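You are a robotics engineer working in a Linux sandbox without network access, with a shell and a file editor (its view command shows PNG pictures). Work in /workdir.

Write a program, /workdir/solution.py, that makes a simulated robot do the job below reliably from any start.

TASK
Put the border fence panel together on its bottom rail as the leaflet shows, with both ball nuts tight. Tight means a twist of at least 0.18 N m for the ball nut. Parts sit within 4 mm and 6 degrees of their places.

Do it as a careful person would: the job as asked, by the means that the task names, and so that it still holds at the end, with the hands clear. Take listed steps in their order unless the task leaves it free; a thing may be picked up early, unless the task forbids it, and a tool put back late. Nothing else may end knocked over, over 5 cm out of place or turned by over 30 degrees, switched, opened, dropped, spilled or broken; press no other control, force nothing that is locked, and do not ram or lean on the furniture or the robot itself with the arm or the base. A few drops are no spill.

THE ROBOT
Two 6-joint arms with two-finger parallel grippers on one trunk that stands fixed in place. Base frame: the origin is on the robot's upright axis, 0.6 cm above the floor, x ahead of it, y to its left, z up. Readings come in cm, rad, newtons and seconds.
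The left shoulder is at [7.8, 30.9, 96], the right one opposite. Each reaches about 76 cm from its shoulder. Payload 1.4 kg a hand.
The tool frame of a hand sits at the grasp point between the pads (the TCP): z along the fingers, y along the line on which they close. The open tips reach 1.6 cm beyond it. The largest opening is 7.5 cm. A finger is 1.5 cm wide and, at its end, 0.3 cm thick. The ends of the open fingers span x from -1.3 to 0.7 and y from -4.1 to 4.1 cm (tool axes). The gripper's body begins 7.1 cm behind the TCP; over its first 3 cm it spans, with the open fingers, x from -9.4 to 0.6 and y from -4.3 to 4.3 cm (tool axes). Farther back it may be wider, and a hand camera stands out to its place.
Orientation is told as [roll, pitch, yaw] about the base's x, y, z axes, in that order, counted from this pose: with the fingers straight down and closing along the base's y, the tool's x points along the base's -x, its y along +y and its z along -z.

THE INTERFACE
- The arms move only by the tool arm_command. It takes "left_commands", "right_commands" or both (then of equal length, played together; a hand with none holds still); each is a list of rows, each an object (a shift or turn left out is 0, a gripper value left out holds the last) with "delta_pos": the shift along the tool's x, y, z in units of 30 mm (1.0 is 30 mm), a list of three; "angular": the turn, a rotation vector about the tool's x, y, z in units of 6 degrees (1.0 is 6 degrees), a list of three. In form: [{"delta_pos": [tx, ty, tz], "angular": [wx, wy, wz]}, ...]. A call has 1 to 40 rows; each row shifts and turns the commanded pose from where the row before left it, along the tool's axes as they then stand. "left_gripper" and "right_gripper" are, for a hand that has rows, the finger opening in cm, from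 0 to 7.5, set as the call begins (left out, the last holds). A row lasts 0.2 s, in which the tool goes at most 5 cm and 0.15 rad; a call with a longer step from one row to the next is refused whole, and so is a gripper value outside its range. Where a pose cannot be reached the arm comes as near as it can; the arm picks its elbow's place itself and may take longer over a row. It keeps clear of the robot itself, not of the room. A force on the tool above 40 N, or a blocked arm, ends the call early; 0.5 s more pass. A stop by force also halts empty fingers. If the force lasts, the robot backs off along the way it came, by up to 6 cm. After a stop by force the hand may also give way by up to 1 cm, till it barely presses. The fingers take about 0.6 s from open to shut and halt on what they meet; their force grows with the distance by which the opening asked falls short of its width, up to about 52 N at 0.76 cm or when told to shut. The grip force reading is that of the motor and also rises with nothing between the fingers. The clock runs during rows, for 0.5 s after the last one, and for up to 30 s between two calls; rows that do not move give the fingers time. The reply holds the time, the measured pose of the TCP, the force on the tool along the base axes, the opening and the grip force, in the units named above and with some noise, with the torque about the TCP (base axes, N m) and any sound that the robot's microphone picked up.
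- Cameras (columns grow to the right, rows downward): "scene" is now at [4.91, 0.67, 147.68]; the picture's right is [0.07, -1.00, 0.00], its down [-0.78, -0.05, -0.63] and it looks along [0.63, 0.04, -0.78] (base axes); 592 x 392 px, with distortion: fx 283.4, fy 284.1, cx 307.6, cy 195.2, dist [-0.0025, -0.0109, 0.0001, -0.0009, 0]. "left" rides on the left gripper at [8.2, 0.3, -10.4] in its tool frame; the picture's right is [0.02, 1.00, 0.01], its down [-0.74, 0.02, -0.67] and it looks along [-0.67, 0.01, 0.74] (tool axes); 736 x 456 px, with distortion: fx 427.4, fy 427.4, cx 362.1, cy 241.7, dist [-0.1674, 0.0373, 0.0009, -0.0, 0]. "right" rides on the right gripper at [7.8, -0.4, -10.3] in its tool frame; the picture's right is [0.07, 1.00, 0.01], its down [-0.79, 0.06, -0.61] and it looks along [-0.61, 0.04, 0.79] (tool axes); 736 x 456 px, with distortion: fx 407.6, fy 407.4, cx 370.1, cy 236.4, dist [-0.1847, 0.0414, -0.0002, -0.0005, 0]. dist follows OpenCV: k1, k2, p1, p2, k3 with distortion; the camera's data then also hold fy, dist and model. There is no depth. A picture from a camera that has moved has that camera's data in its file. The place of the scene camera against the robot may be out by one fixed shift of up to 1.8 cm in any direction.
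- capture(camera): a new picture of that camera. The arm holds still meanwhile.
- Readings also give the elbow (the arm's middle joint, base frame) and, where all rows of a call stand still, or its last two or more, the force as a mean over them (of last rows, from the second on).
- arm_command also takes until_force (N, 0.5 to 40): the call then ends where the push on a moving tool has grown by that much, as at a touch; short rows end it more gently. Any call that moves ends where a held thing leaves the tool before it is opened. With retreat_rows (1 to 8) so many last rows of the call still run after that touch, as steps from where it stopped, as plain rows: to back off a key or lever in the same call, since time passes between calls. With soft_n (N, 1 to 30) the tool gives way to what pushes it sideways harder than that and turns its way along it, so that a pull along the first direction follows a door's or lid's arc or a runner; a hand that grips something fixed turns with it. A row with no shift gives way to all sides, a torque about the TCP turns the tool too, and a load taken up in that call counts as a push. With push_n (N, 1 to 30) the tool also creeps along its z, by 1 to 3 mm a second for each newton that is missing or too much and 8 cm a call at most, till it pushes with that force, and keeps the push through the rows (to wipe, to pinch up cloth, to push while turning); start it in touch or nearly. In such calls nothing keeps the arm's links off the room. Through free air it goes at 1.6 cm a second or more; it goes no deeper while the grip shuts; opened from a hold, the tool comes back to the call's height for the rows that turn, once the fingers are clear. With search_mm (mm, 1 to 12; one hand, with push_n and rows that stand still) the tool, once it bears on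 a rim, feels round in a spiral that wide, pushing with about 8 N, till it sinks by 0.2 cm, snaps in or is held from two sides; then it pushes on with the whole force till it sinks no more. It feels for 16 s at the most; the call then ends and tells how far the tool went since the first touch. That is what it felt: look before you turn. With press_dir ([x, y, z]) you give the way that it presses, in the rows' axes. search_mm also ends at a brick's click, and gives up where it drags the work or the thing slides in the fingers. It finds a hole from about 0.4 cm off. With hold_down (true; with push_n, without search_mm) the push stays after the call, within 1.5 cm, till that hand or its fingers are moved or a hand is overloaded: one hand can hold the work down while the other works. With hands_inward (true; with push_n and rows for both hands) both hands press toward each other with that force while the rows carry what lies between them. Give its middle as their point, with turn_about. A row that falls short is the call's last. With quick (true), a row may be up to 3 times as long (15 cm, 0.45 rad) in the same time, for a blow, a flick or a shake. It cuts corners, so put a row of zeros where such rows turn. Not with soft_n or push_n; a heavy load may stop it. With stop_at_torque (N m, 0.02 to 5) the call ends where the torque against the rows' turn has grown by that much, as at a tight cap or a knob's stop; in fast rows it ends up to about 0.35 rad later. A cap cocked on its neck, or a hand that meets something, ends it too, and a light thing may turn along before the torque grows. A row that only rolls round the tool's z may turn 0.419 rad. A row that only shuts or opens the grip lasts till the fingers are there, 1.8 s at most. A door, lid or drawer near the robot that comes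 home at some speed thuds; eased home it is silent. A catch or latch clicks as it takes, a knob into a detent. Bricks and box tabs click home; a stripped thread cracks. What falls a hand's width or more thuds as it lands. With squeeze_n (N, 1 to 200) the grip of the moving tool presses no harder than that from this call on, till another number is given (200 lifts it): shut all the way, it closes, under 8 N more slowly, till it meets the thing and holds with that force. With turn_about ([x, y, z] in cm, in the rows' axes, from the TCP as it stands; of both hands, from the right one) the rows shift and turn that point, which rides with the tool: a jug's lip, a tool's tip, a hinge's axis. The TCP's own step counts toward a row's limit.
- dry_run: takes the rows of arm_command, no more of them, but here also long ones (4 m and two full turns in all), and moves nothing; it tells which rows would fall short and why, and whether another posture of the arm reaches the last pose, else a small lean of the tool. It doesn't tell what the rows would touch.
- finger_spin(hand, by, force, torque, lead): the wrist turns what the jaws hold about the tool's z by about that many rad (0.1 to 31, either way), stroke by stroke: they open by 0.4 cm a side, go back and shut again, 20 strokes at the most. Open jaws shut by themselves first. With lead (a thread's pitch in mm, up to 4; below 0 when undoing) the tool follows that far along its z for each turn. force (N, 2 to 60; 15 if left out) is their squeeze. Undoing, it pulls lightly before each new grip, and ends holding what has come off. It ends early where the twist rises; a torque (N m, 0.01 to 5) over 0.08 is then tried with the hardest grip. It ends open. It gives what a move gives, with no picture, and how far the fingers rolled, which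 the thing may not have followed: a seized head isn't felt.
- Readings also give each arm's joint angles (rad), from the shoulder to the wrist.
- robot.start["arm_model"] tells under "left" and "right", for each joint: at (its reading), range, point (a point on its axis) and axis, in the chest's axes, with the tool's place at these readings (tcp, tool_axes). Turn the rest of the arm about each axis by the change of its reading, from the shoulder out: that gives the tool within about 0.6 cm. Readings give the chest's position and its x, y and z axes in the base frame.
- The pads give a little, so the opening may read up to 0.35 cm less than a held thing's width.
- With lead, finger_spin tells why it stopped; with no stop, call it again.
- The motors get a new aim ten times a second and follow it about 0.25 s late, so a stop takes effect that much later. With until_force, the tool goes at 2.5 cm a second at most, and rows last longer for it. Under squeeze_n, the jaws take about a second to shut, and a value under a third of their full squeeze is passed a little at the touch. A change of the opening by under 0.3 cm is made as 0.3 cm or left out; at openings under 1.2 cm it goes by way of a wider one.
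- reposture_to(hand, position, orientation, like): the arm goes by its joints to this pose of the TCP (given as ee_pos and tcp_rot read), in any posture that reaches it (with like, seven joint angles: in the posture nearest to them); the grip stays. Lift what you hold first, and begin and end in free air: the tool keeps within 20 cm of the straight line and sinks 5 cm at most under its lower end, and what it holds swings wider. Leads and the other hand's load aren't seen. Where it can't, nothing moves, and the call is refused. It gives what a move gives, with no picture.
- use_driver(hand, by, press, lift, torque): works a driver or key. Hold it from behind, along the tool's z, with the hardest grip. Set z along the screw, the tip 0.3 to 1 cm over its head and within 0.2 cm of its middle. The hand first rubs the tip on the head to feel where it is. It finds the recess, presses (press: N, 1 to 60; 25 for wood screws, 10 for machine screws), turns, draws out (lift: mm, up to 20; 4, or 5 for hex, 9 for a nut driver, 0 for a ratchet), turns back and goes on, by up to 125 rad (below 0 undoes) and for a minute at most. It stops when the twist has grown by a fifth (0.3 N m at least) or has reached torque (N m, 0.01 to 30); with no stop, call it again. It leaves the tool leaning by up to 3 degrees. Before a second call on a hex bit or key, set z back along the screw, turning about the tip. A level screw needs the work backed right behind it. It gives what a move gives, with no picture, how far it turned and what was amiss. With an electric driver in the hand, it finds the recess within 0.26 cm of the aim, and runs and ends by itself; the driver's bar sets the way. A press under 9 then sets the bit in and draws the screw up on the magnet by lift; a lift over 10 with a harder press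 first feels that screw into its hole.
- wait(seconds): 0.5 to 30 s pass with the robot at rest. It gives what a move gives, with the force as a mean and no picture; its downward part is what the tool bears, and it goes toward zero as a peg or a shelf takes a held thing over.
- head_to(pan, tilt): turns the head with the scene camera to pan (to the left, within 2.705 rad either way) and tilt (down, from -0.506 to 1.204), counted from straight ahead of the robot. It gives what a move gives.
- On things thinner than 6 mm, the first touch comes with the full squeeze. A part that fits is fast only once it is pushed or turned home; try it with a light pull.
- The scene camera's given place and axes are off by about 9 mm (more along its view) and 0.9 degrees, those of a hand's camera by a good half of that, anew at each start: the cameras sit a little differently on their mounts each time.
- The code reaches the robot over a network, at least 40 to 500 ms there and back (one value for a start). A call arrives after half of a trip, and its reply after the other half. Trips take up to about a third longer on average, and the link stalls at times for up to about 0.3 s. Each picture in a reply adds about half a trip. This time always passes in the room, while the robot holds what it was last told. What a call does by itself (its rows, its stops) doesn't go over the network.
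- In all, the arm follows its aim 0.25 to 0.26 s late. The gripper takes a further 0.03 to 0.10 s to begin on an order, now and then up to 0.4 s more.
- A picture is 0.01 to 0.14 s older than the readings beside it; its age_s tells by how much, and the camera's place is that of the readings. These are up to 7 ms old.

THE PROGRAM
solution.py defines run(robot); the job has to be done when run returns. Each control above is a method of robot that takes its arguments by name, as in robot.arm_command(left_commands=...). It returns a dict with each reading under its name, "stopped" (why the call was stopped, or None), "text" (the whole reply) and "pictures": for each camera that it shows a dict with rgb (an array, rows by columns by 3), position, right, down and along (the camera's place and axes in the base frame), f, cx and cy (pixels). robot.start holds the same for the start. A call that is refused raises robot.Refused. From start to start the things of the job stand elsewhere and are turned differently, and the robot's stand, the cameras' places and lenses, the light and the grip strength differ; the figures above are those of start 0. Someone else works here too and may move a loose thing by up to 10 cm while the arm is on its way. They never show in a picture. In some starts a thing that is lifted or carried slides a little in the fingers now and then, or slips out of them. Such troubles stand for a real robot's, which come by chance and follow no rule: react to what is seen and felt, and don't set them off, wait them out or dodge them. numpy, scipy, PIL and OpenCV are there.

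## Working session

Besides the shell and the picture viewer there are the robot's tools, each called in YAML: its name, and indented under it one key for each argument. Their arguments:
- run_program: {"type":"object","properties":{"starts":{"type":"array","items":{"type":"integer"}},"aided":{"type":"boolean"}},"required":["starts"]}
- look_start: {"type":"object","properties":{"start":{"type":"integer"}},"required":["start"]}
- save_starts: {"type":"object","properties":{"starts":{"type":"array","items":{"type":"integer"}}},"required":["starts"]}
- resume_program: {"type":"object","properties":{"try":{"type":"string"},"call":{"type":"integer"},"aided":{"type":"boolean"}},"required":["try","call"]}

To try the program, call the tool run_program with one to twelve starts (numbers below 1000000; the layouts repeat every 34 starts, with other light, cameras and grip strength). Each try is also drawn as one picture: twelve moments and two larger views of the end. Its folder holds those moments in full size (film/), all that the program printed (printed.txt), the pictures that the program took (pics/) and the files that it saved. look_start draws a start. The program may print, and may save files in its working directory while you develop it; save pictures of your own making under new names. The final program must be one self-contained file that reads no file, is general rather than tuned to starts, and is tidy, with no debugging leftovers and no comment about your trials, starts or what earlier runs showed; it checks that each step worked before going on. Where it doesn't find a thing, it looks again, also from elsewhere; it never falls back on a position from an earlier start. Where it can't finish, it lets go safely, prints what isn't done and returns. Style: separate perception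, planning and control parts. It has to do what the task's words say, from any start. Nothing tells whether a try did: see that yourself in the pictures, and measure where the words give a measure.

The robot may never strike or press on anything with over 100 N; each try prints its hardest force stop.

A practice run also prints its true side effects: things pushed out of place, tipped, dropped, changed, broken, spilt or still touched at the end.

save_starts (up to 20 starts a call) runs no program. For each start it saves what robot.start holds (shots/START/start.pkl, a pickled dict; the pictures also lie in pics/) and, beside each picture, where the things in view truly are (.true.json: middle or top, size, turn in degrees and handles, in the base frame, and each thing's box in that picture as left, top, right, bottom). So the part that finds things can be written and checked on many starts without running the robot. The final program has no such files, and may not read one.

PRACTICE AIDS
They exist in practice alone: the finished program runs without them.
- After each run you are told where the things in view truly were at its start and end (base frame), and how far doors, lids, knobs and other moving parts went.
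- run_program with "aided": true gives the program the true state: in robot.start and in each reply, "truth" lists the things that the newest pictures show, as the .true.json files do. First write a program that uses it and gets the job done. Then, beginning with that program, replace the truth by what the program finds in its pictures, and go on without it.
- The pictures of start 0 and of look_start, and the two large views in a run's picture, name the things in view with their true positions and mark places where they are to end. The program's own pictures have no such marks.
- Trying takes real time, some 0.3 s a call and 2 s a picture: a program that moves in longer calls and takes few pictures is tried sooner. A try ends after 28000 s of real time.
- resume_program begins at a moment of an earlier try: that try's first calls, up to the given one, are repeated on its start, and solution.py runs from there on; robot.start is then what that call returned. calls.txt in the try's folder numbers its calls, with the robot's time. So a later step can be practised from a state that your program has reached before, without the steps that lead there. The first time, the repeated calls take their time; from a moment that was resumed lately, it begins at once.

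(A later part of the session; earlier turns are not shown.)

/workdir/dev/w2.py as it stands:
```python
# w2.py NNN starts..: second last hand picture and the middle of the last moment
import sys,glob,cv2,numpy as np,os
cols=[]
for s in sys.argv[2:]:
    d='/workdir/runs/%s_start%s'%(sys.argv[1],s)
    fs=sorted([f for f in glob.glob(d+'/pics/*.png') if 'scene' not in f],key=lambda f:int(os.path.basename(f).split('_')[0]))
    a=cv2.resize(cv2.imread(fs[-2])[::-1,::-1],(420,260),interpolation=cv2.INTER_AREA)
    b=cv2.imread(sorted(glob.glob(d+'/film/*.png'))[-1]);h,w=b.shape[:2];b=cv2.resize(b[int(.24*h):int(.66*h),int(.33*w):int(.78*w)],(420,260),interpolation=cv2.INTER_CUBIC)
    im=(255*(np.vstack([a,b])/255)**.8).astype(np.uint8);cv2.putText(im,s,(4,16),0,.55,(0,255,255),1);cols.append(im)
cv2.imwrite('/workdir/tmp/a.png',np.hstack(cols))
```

View /workdir/tmp/a.png

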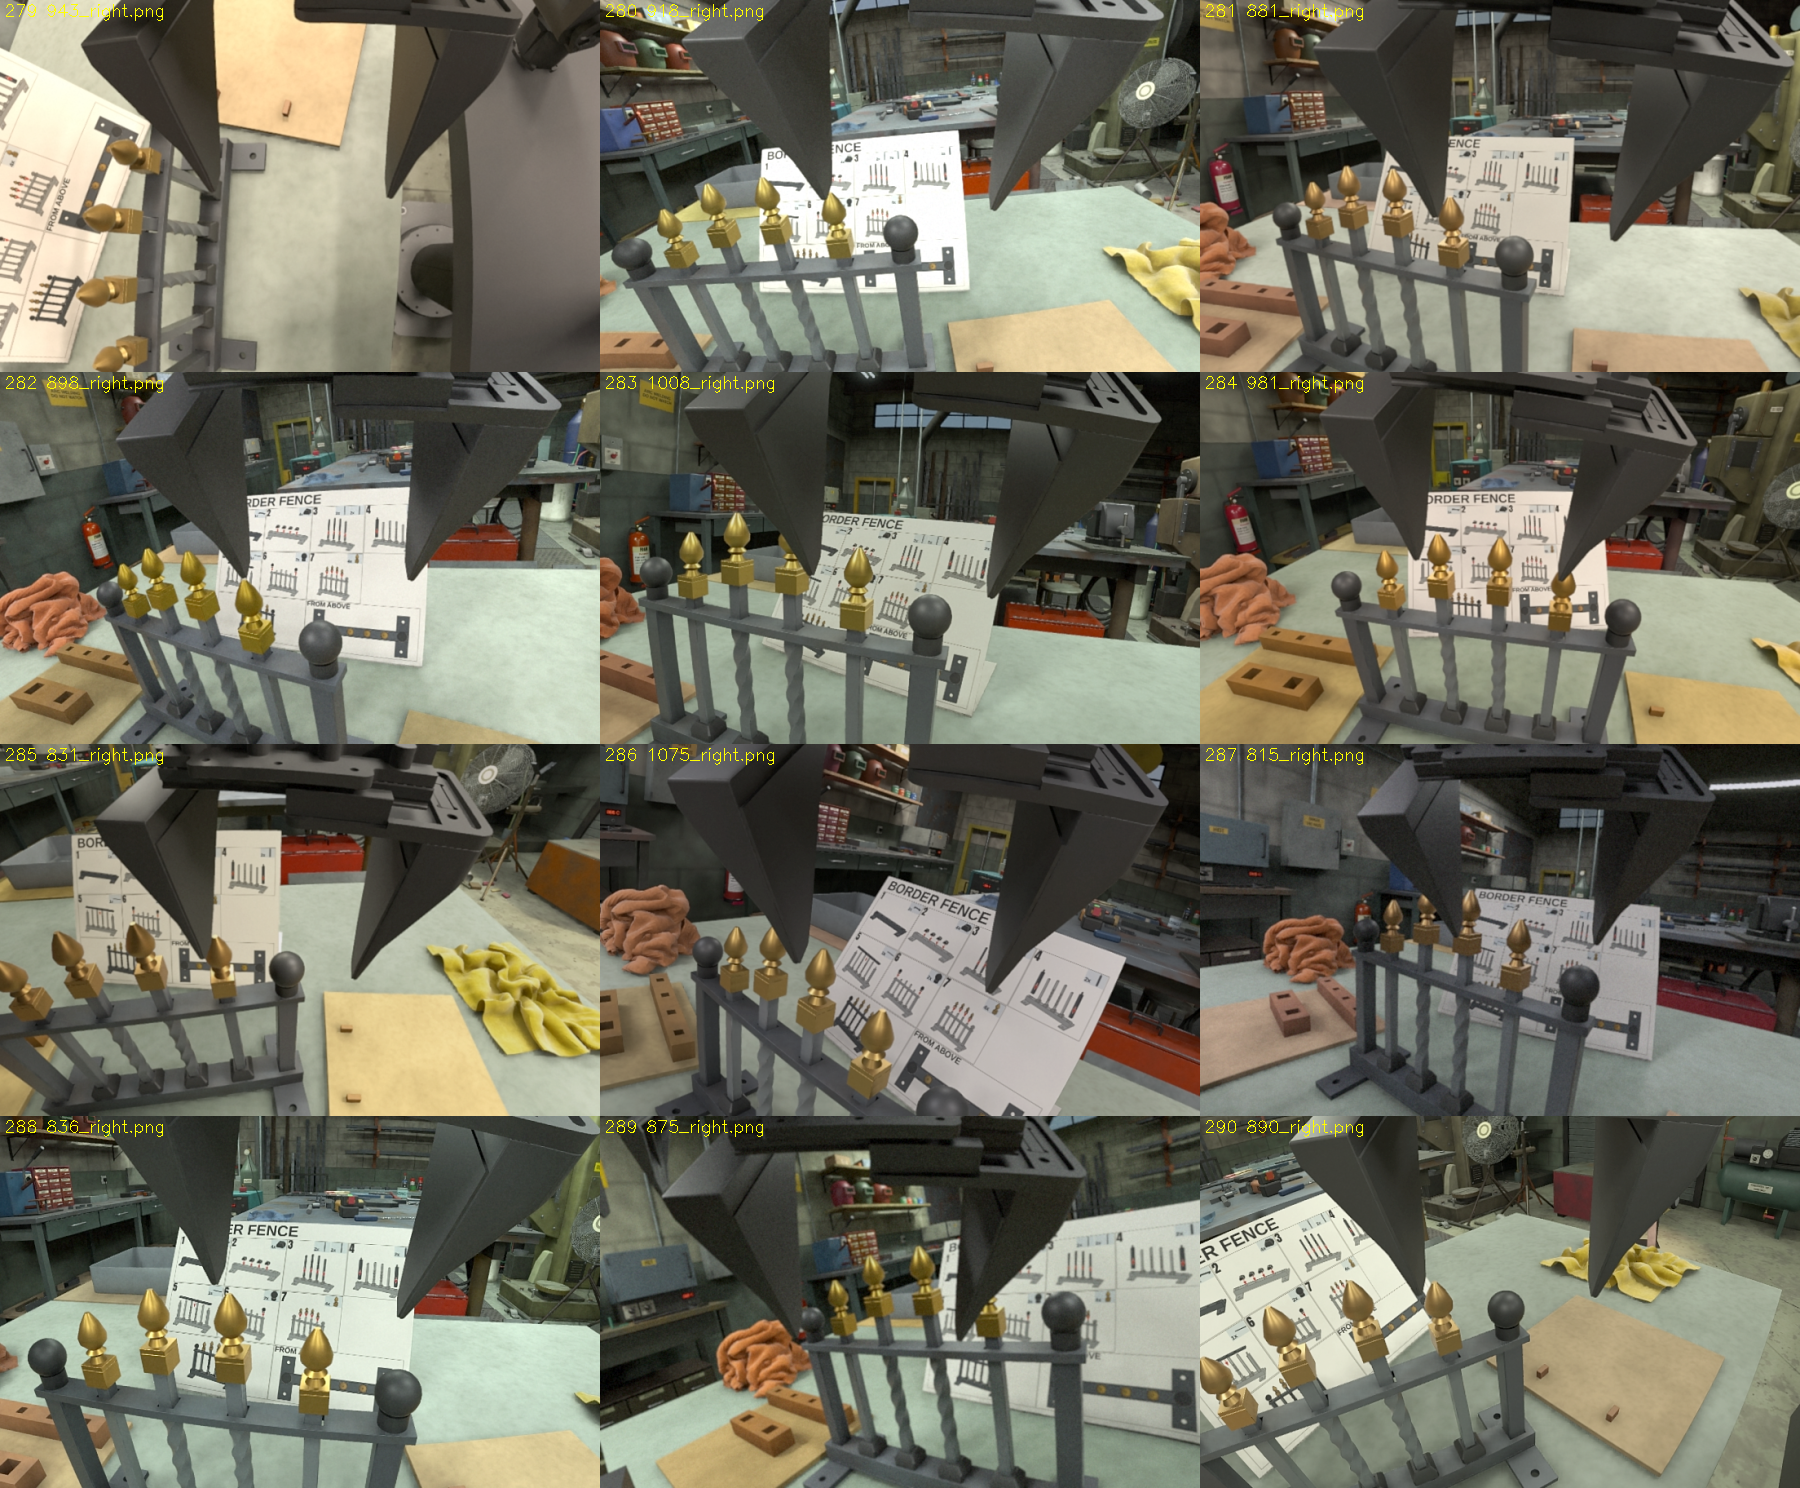

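```bash
cd /workdir/dev; python3 w2.py 066 279 285 286 290; cat src/52_moves.py
```

```text
# =============================================================================
# Planning: grasps, and moves from one place to another
# =============================================================================

TILTS = np.arange(-50, 101, 6) * DEG
FINGERTIP = 1.62
EASY_MOVE, HARD_GRASP = 3.0, 6.0
STROKE_STEP, STROKE_OPENING = 0.135, 5.2
RAKE_GAP, RAKE_OPENINGS = 0.5, (0, 1.3)
TIPS_UPRIGHT = 44 * DEG
FIRST_TURNS = -np.arange(0, 1.21, 0.1)
HAND_BULGES = np.array([(9.2, 0, -11.5), (-8.0, 0, -7.1), (-4.4, 0, -18)])

# Where a part may be gripped: x and z on the part, and the drawback of that spot.
GRIP_SPOTS = {
    SHOE: [(0, 0.6, 0)],
    PLAIN: [(0, 18.2, 0.2), (0, 16.5, 0.1), (0, 14.0, 0), (0, 10.5, 0)],
    TWISTED: [(0, 20.2, 0.2), (0, 18.5, 0.1), (0, 16.8, 0)],
    POST: [(0, 14.8, 0.1), (0, 13.0, 0), (0, 10.5, 0)],
    TOP_RAIL: [(x, z, (x / 4) ** 2 + 2 * (z > 1)) for x in (0, -1, 1, -2, 2, -4, 4, -6, 6) for z in (0.4, 1.5)],
    NUT: [(0, BALL_HEIGHT, 0)],
    FINIAL: [(0, 1.2, 0), (0, 4.1, 2.5)],
}


@dataclass(eq=False)
class Seat:
    """Where the leaflet wants a part: along the bottom rail, with its foot this high over the bench.
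    It comes straight down from a rise above that."""
    kind: Kind
    x: float
    z: float
    rise: float

    def stations(self, world):
        """The top rail's holes leave it room to go on aslant, which is easier to reach."""
        slants = np.array([0, 3, -3, 5, -5, 7, -7] if self.kind is TOP_RAIL else [0]) * DEG
        return [Station(world.on_rail(self.x, self.z) @ turn(Z, yaw) @ turn(X, slant), self.rise, self, 130 * slant ** 2)
                for yaw in np.arange(0, 6.28, self.kind.period) for slant in slants]

    def height_of(self, part):
        return apply(inverse(part.world.on_rail(self.x, self.z)), part.point())[Z]

    def misfit(self, part):
        """How far a part is off this seat, as a share of what will do. A nut sits higher and rocks till it is tight."""
        place = inverse(part.world.on_rail(self.x, self.z)) @ part.pose
        yaw = wrap(heading(place), self.kind.period) * (self.kind is not NUT)
        is_slack = self.kind is NUT and not part.is_tight
        play, rise, slant = (1.2, 1.5, 12) if is_slack else (0.3 + 0.03 * max(self.z - RAIL_TOP, 0), 0.3, 5)
        return max(norm(place[:2, 3]) / play, abs(place[2, 3]) / rise, lean(place) / (slant * DEG), abs(yaw) / (8 * DEG))


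PICKETS = list(zip((PLAIN, TWISTED, TWISTED, PLAIN), PICKET_PLACES))
SHORT_FIRST = sorted(PICKETS, key=lambda picket: picket[0] is TWISTED)
LEAFLET_STEPS = [
    [Seat(SHOE, x, RAIL_TOP, 3) for x in PICKET_PLACES],
    [Seat(kind, x, HOLE_FLOOR, 7) for kind, x in SHORT_FIRST],
    [Seat(POST, x, HOLE_FLOOR, 6) for x in POST_PLACES],
    [Seat(TOP_RAIL, 0, HOLE_FLOOR + POST_SHOULDER, 7.5)],
    [Seat(NUT, x, HOLE_FLOOR + POST_SHOULDER + TOP_RAIL_THICKNESS, 4) for x in POST_PLACES],
    [Seat(FINIAL, x, HOLE_FLOOR + kind.shape.extent[2] - SOCKET_DEPTH, 4) for kind, x in SHORT_FIRST],
]


@dataclass
class Station:
    """A pose of a part, how far the part moves straight up or down there, and the seat that this is, if any."""
    pose: np.ndarray
    rise: float
    seat: Seat = None
    drawback: float = 0.0


@dataclass
class Holds:
    """Tool poses in a part's axes, their drawbacks, and how wide the fingers open for them."""
    poses: np.ndarray
    drawbacks: np.ndarray
    opening: float


@dataclass
class Move:
    """One pick and place, or one shove along the bench. The hold is the tool's pose in the part's axes.
    The part is bound for one of the seats, now or by further moves; with none it is only put aside."""
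    part: Part
    arm: Arm
    hold: np.ndarray
    opening: float
    target: Station
    cost: float
    seats: tuple = ()
    is_shove: bool = False


def cheapest(moves):
    return min((move for move in moves if move and np.isfinite(move.cost)), key=lambda move: move.cost, default=None)


def lift_of(kind):
    return 5.0 if kind in BARS else 3.5


def lowest_bulge(tools):
    """The height of the lowest of the hand's camera, body and wrist."""
    return (tools[..., Z, :3] @ HAND_BULGES.T + tools[..., Z, 3:]).min(axis=-1)


def spine_of(kind):
    """Points along a part's longest axis."""
    extent = kind.shape.extent
    return kind.shape.centre + np.outer(np.linspace(-0.5, 0.5, 30), extent * np.eye(3)[extent.argmax()])


def holds_across(world, kind, place, closings):
    """Tool poses in the axes of a part that has this pose, with the fingers closing in these directions."""
    holds, drawbacks = [np.zeros((0, 4, 4))], [np.zeros(0)]
    for closing, (x, z, drawback) in itertools.product(closings, GRIP_SPOTS[kind]):
        along_axis = abs(closing @ place[:3, 2])
        if max(abs(closing[2]), along_axis) < 0.6:
            spot = apply(place, np.array([x, 0, z]) * world.size)
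            fingertips = spot + np.outer((-1, 0, 1), closing) * (kind.width / 2 + 1) * (kind in (NUT, FINIAL))
            height = spot[2] - (place[2, 3] if kind is SHOE and lean(place) < 0.6 else world.support(fingertips).max())
            depth = np.clip(FINGERTIP + 0.25 - height, 1.0 if kind is POST and lean(place) > 1 else 0.4, 1.3)
            lift = np.maximum((FINGERTIP - depth) * np.cos(TILTS) + 0.45 * np.abs(np.sin(TILTS)) + 0.2 - height, 0)
            front = unit(np.cross(UP, closing))
            upright = pose(np.c_[front, closing, np.cross(front, closing)], spot)
            holds.append(inverse(place) @ shift(z=lift) @ upright @ turn(Y, -TILTS) @ shift(z=-depth))
            drawbacks.append(drawback + 3 * along_axis + 0.1 * (TILTS - 0.5) ** 2)
    holds, drawbacks = np.concatenate(holds), np.concatenate(drawbacks)
    x, _, z = np.moveaxis((inverse(holds)[:, None] @ shift(*spine_of(kind).T * world.size))[..., :3, 3], -1, 0)
    is_clear = ~((z < np.where(x < 2, PALM + 0.6, PALM - 2 * (kind is TOP_RAIL))) & (x > -11) & (x < 11)).any(axis=1)
    return holds[is_clear], drawbacks[is_clear]


def possible_holds(world, kind, place):
    """By the faces with the fingers wide or narrow and, for small things, also over the corners."""
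    width, around = kind.width * world.size, turn(Z, np.arange(24) * 15 * DEG)[:, :3, 1]
    level = apply(turn(Z, np.arctan2(place[1, 2], place[0, 2])), around)
    poses, drawbacks = holds_across(world, kind, place, level if kind is NUT else around[::6] @ place[:3, :3].T)
    if kind is TOP_RAIL:
        poses, drawbacks = (each[np.abs(poses[:, 0, 1]) < 0.5] for each in (poses, drawbacks))
    holds = [Holds(poses, drawbacks, width + 1.6), Holds(poses, drawbacks + 0.6, width + 0.9)]
    if kind in (SHOE, FINIAL):
        poses, drawbacks = holds_across(world, kind, place, np.delete(around, np.s_[::6], 0) @ place[:3, :3].T)
        holds.append(Holds(poses, drawbacks + 1.5, 1.33 * width + 0.9))
    return holds


def jostled(kind, holds, times=40):
    """Many holds that are a little off these, for parts that are hard to get at."""
    poses, drawbacks = np.repeat(holds.poses, times, axis=0), np.repeat(holds.drawbacks, times)
    shares = np.random.default_rng().uniform(-1, 1, (6, len(poses)))
    (x, y, z), angles = shares[:3] * [[0.35], [0.25], [0.15]], shares[3:] * (0.4 if kind is NUT else 0.12)
    swings = turn(X, angles[X]) @ turn(Y, angles[Y]) @ turn(Z, angles[Z])
    drawbacks = drawbacks + 0.7 + 0.4 * norm(shares.T) ** 2
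    return Holds(poses @ shift(x, y, z + 0.8) @ swings @ shift(z=-0.8), drawbacks, holds.opening)


def low_attitudes(world, part, count=700):
    """Tool poses, about the fingertips, in which some hand can reach down to a part without touching the bench."""
    yaws, tilts, rolls = np.random.default_rng().uniform((-np.pi, -0.7, -1.5), (np.pi, 1.2, 1.5), (80 * count, 3)).T
    attitudes = tool_axes(yaws, tilts) @ turn(Z, rolls) @ shift(z=-FINGERTIP)
    attitudes = attitudes[lowest_bulge(attitudes) > 1]
    room = np.max([arm.joint_room(arm.solve(shift(*part.centre) @ attitudes)) for arm in world.arms.values()], axis=0)
    return attitudes[room > 0][:count]


def rakes(part, way, opening, attitudes):
    """Holds that set the fingertips down close behind a part, to shove it this way.
    They should meet it low down and on a broad front."""
    course = pose(np.c_[way, np.cross(UP, way), UP], np.r_[part.centre[:2], part.world.support(part.centre)])
    asides, heights = np.random.default_rng().uniform((-0.6, 0.35), (0.6, 1), (len(attitudes), 2)).T
    tools = shift(0, asides, heights) @ pose(course[:3, :3].T) @ attitudes
    sections = np.linspace(FINGER_SECTIONS[3:-1], FINGER_SECTIONS[4:], 6).reshape(-1, 5)
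    fingers = np.array([(x, side * (opening / 2 + y), z) for z, back, front, inner, outer in sections
                        for x in np.linspace(back, front, 4) for y in (inner, outer) for side in (1, -1)])
    tools[:, Z, 3] += heights - (tools[:, Z, :3] @ fingers.T + tools[:, Z, 3:]).min(axis=1)
    ahead, aside, high = np.moveaxis(tools[:, :3, :3] @ fingers.T + tools[:, :3, 3:], 1, 0)
    skin = apply(inverse(course) @ part.pose, np.linspace(*part.shape.ends.swapaxes(0, 1), 6).reshape(-1, 3) * part.size)
    levels = np.arange(0, 7, 0.1)
    rear = (skin[:, X] + 6 * np.maximum(np.abs(skin[:, Z] - levels[:, None]) - 0.1, 0)).min(axis=1)
    overlaps = np.where(np.abs(aside) < 1.8, ahead - np.interp(high, levels, rear), -9)
    touching = np.where(overlaps > overlaps.max(axis=1, keepdims=True) - 0.2, aside, np.nan)
    flank = np.minimum(np.nanmax(touching, axis=1), -np.nanmin(touching, axis=1))
    drawbacks = 4 * np.maximum(0.8 - flank, 0) + np.maximum(overlaps.max(axis=1) + rear.min() - 0.6, 0) + 2 * heights - 0.7
    poses = inverse(part.pose) @ course @ shift(x=-overlaps.max(axis=1) - RAKE_GAP) @ tools
    return Holds(poses[drawbacks < 5], drawbacks[drawbacks < 5], opening)


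def standoff(kind, tools):
    """The poses from which the open hand comes to these grasps, and to which it withdraws."""
    if kind in BARS:
        return tools @ shift(z=-4.5)
    return shift(z=2.5 if kind is FINIAL else 1.5) @ tools @ shift(z=-3.0)


def swung(tool, point, axis, angles):
    """The tool pose turned by each of the angles about an axis through a point."""
    swings = np.array([from_twist(np.r_[0, 0, 0, angle * axis]) for angle in angles])
    return shift(*point) @ swings @ shift(*-point) @ tool


def spiral(tool, point, radius, swing):
    """Tool poses that spiral out from this one and back, swinging about the upright through a point."""
    rows = np.arange(1, 25)
    growth = np.minimum(rows / 17, (rows[-1] - rows) / 5).clip(0, 1)
    offsets = shift(radius * growth * np.cos(1.0 * rows), radius * growth * np.sin(1.0 * rows))
    return offsets @ swung(tool, point, UP, swing * growth * np.sin(0.6 * rows))


def corner_first(tool, point, diagonal):
    """Tool poses that dip one corner of a blunt foot into its hole, slide it home and set it upright."""
    rows = np.arange(20)
    along = np.interp(rows, (4, 10), (-0.4, 0.05))
    height = np.interp(rows, (0, 4, 12, 19), (0.7, 0, 0, -0.4))
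    tilt = np.interp(rows, (10, 17), (0.13, 0))
    return shift(*(np.outer(diagonal, along) + np.outer(UP, height))) @ swung(tool, point, np.cross(UP, diagonal), tilt)


@dataclass
class Stroke:
    """Tool poses against the middle of a ball nut that swing clockwise about its stud, and one to come in by."""
    arm: Arm
    tools: np.ndarray
    entry: np.ndarray
    merit: float


def plan_stroke(world, nut):
    """The longest stroke, preferably with the fingers pointing down, or None."""
    strokes, yaws = [], -np.arange(0, 10, STROKE_STEP)
    for arm in world.arms.values():
        room = Room(world, arm, [nut], partner=False)
        for tilt in np.arange(-20, 90, 6) * DEG:
            tools = tool_axes(yaws, tilt) @ shift(z=-0.5)
            joints = arm.solve(shift(*nut.point(z=BALL_HEIGHT)) @ np.array([tools, standoff(NUT, tools)]))
            good = (arm.joint_room(joints) > 0.05) & (np.abs(joints[..., 4]) < 1.15)
            if good.any():
                good[good] = room.ease(joints[good], STROKE_OPENING) > 0.9
            for first, last in np.flatnonzero(np.diff(np.r_[0, good[0], 0])).reshape(-1, 2):
                entries = tools[first:last][good[1, first:last]]
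                if len(entries):
                    strokes.append(Stroke(arm, tools[first:last], entries[len(entries) // 2], (last - first) * (2 - tilt)))
    return max(strokes, key=lambda stroke: stroke.merit, default=None)


class MovePlanner:
    """Chooses the arm, the grasp and, where one move will not do, a stopover for a part.
    A held part is never quite where it was planned to be in the fingers, and is given some slack."""

    def __init__(self, world, part, without=(), filled=()):
        self.world, self.part, self.kind, self.slack = world, part, part.kind, 0.3 * part.is_held
        self.rooms = {arm: Room(world, arm, [part, *without], False, filled) for arm in world.arms.values()}
        if part.is_held:
            self.grasps = [(part.parent, Holds(inverse(part.local)[None], np.zeros(1), part.parent.opening + 1.2))]
        else:
            here, choices = [Station(part.pose, lift_of(part.kind))], possible_holds(world, part.kind, part.pose)
            self.grasps = self.grasps_at(here, choices)
            if self.grasp_cost > EASY_MOVE and part.kind in SMALL_KINDS:
                self.grasps += self.grasps_at(here, [jostled(part.kind, holds) for holds in choices[1:]])

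    @property
    def grasp_cost(self):
        return min((holds.drawbacks[0] for _, holds in self.grasps), default=np.inf)

    def costs(self, arm, stations, holds, rough=False):
        """How awkward it is to work at each station (rows) with each hold; rough leaves out the obstacles."""
        places = shift(z=self.slack) @ np.array([station.pose for station in stations])[:, None]
        tools = places @ holds.poses
        away, above = standoff(self.kind, tools), shift(z=[[station.rise - 2 * self.slack] for station in stations]) @ tools
        keys = [tools, away, above] + ([] if rough else [(tools + away) / 2, (tools + above) / 2])
        if self.kind is NUT and stations[0].seat:
            keys += [places @ turn(Z, swing) @ holds.poses for swing in FIRST_TURNS[:0:-6 if rough else -2]]
        joints = arm.solve(np.stack(keys, axis=2))
        room = arm.joint_room(joints).min(axis=2) * (lowest_bulge(tools) > self.world.bench + 2.3)
        costs = np.where(room > 0.015, 2 * np.maximum(1 - room / 0.2, 0) ** 2, np.inf)
        costs += np.nan_to_num(0.5 * joints[..., 0, 4] ** 4) + holds.drawbacks + [[station.drawback] for station in stations]
        for key in range(0 if rough else len(keys)):
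            alive = np.isfinite(costs)
            if alive.any():
                ease = self.rooms[arm].ease(joints[alive, key], holds.opening)
                costs[alive] += np.where(ease > 0.3, 3 * np.maximum(1 - ease / 1.3, 0) ** 2, np.inf)
        return costs

    def grasps_at(self, stations, choices):
        """Pairs of an arm and the holds that it can use at one of the stations, with that cost in their drawbacks."""
        grasps, random = [], np.random.default_rng()
        for arm, holds in itertools.product(self.rooms, choices if stations else []):
            costs = self.costs(arm, stations, holds).min(axis=0) + random.uniform(0, self.part.setbacks, len(holds.poses))
            usable = np.argsort(costs)[:min(np.isfinite(costs).sum(), 120)]
            if len(usable):
                grasps.append((arm, Holds(holds.poses[usable], costs[usable], holds.opening)))
        return grasps

    def best_move(self, grasps, targets):
        best = None
        for arm, holds in sorted(grasps, key=lambda grasp: grasp[1].drawbacks[0]):
            if not best or holds.drawbacks[0] < best.cost:
                costs = self.costs(arm, targets, holds)
                target, hold = np.unravel_index(costs.argmin(), costs.shape)
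                best = cheapest([best, Move(self.part, arm, holds.poses[hold], holds.opening, targets[target], costs.min())])
        return best

    def rough_costs(self, grasps, targets):
        return np.min([np.full(len(targets), np.inf)] + [self.costs(arm, targets, holds, True).min(axis=1)
                                                         for arm, holds in grasps], axis=0)

    def stopovers(self, leaning):
        """Flat, free places where the part can be let go with this lean, and how cramped each is."""
        world, kind, random = self.world, self.kind, np.random.default_rng()
        count, margin = (1000, 1.0) if kind is TOP_RAIL else (400 if kind is SHOE and leaning > 1 else 150, 2.5)
        spots, room, free = bench_grid(world, 1.0), Room(world, None, [self.part], partner=False), np.zeros((200, 200))
        along, back, _ = apply(inverse(world.rail.pose), spots).T
        free[tuple(spots[:, :2].T.astype(int))] = np.min([
            room.box_distances(spots + UP)[~room.is_flat].min(axis=0), np.abs(world.inside_boards(spots)) + 0.5,
            world.inside_bench(spots), world.off_chocks(spots), np.maximum(np.abs(along) - 18, -back - 4)], axis=0)
        is_near = np.hypot(spots[:, 0] - 6, np.abs(spots[:, 1]) - 30) < 58
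        spots = random.choice(spots[is_near & (free[tuple(spots[:, :2].T.astype(int))] > 1.5)], 25 * count)
        places = shift(*spots.T) @ turn(Z, random.uniform(-np.pi, np.pi, len(spots))) @ kind.resting(leaning, world.size)
        spins = random.normal(spin(self.part.pose), 0.4 / (np.sin(lean(self.part.pose)) + 0.01), len(spots))
        places = places @ turn(Z, spins - wrap(spins, kind.period))
        spheres = cargo_spheres(kind, world.size, np.eye(4))
        cells = np.round(places[:, :2, :3] @ spheres[:, :3].T + places[:, :2, 3:]).astype(int)
        gaps = (free[cells[:, 0], cells[:, 1]] - spheres[:, 3]).min(axis=1)
        if kind in BARS:
            gaps = np.minimum(gaps, np.abs(apply(inverse(world.rail.pose), spots)[:, 0]) - 22)
        chosen = np.flatnonzero(gaps > np.clip(gaps.max() - 1, 0.5, margin))[:count]
        headroom = room.box_distances(spots[chosen] + 12 * UP).min(axis=0)
        cramped = 0.5 * np.maximum(11 - headroom, 0)
        for other in world.parts:
            if kind in BARS and other.is_loose and other is not self.part:
                cramped += 0.5 * np.maximum(14 + 12 * (other.kind is SHOE) - norm((spots[chosen] - other.centre)[:, :2]), 0)
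        return [Station(place, 3.0) for place in places[chosen]], cramped

    def leanings(self):
        """How the part may be let go: upright, lying again, propped as it is or, if a shoe, so that it tips upright."""
        now, lying = lean(self.part.pose), list(self.kind.leans)
        if self.kind is SHOE:
            return [0] + [TIPS_UPRIGHT / 2, TIPS_UPRIGHT, *lying[int(now > 100 * DEG):]] * bool(now > TIPS_UPRIGHT)
        is_propped = self.kind in (NUT, FINIAL) and now > 0.7 and abs(now - lying[0]) > 0.1
        return [0] + lying * bool(self.part.is_held or now > 0.5) + [now] * bool(is_propped)

    def onward_grasps(self, place, targets):
        """The grasps that take the part on from a pose like this: to a target or, if a shoe lies, nearer to upright."""
        holds = possible_holds(self.world, self.kind, place)[0]
        if self.kind is not SHOE or lean(place) < TIPS_UPRIGHT:
            return self.grasps_at(targets, [holds])
        nearer = SHOE.resting(SHOE.leans[1] if lean(place) > 3 else TIPS_UPRIGHT, self.world.size)
        usable = lowest_bulge(nearer @ holds.poses) > 2.3
        holds = Holds(holds.poses[usable], holds.drawbacks[usable] + 2 * lean(place) ** 2 / np.pi, holds.opening)
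        return [(arm, holds) for arm in self.rooms if usable.any()]

    def by_stopover(self, targets):
        """The first of two moves that bring the part to one of the targets, with the cost of both."""
        moves, kind, size = [], self.kind, self.world.size
        for leaning in self.leanings():
            stopovers, cramped = self.stopovers(leaning)
            if not stopovers or moves and cheapest(moves).cost < 2:
                continue
            rests = [Station(kind.settled(each.pose @ turn(Z, -spin(each.pose)), size), each.rise) for each in stopovers]
            onward, dead_end = self.onward_grasps(rests[0].pose, targets), 15 * bool(targets) + 5 * leaning
            rough = cramped + self.rough_costs(self.grasps, stopovers) + self.rough_costs(onward, rests).clip(max=dead_end)
            for rank, index in enumerate(np.argsort(rough)[:min(np.isfinite(rough).sum(), 40)]):
                move = self.best_move(self.grasps, [stopovers[index]])
                if move:
                    second, tipping = self.best_move(onward, [rests[index]]), abs(leaning - lean(rests[0].pose))
                    move.cost += 1 + tipping + 0.3 * cramped[index] + (min(second.cost, dead_end) if second else dead_end)
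                    moves.append(move)
                if moves and cheapest(moves).cost < 1 + 0.3 * rank:
                    break
        return cheapest(moves)

    def slides(self, way):
        """Stations to which the part can slide this way, touching nothing and crossing no board's edge."""
        world, room = self.world, Room(self.world, None, [self.part], partner=False)
        steps = np.outer(np.arange(19), way)
        points = np.r_[self.part.centre[:2], world.support(self.part.centre) + 1.3] + steps
        to_edges = world.inside_boards(points) * np.sign(world.inside_boards(points[0]))
        to_things = room.box_distances(points)[~room.is_flat].min(axis=0)
        gaps = np.minimum([to_things, to_edges, world.inside_bench(points) / 2], 2.0)
        is_free = np.logical_and.accumulate((gaps > gaps[:, :1] - 0.15).all(axis=0))
        return [Station(shift(*step) @ self.part.pose, 2.0) for step in steps[3::3][is_free[3::3]]]

    def shoves(self, way, attitudes):
        """Moves that shove the part this way, with the cost of the grasp that is to follow."""
        ends, choices = self.slides(way), possible_holds(self.world, self.kind, self.part.pose)[1:]
        starts = [Station(self.part.pose, 2.0)] * bool(ends)
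        grasps = self.grasps_at(starts, (rakes(self.part, way, opening, attitudes) for opening in RAKE_OPENINGS))
        for end in ends:
            grasps = [(arm, holds) for arm, holds in self.worst_on_way(grasps, end, way) if len(holds.poses)]
            onward = sum(np.exp(-holds.drawbacks).sum() for _, holds in self.grasps_at([end] * bool(grasps), choices))
            for arm, holds in grasps if onward else []:
                cost = holds.drawbacks[0] + 0.15 * norm(end.pose[:3, 3] - self.part.point()) + 6 - np.log(onward)
                yield Move(self.part, arm, holds.poses[0], holds.opening, end, cost, is_shove=True)
            if onward > 10:
                return

    def worst_on_way(self, grasps, end, way):
        """The grasps, costed and sorted anew for the last stretch of a slide."""
        stretch = [Station(shift(*-back * way) @ end.pose, end.rise) for back in (-2 * RAKE_GAP, 0.5)]
        for arm, holds in grasps:
            costs = self.costs(arm, stretch, Holds(holds.poses, 0, holds.opening)).max(axis=0)
            costs = np.maximum(holds.drawbacks, 0.5 * holds.drawbacks + costs)
            usable = np.argsort(costs)[:np.isfinite(costs).sum()]
            yield arm, Holds(holds.poses[usable], costs[usable], holds.opening)

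    def by_shoving(self):
        """A move that slides a small part to where the fingers can get round it."""
        if self.kind not in SMALL_KINDS or self.grasp_cost < HARD_GRASP:
            return None
        ways = turn(Z, np.arange(24) * 15 * DEG + heading(self.world.of_kind(RACK)[0].pose))[:, :3, X]
        attitudes = low_attitudes(self.world, self.part)
        return cheapest(move for way in ways if len(attitudes) for move in self.shoves(way, attitudes))

    def plan(self, targets, direct_only=False):
        direct = self.best_move(self.grasps, targets) if targets else None
        if direct_only or (direct and direct.cost < EASY_MOVE):
            return direct
        return cheapest([direct, self.grasps and self.by_stopover(targets), self.by_shoving()])
```

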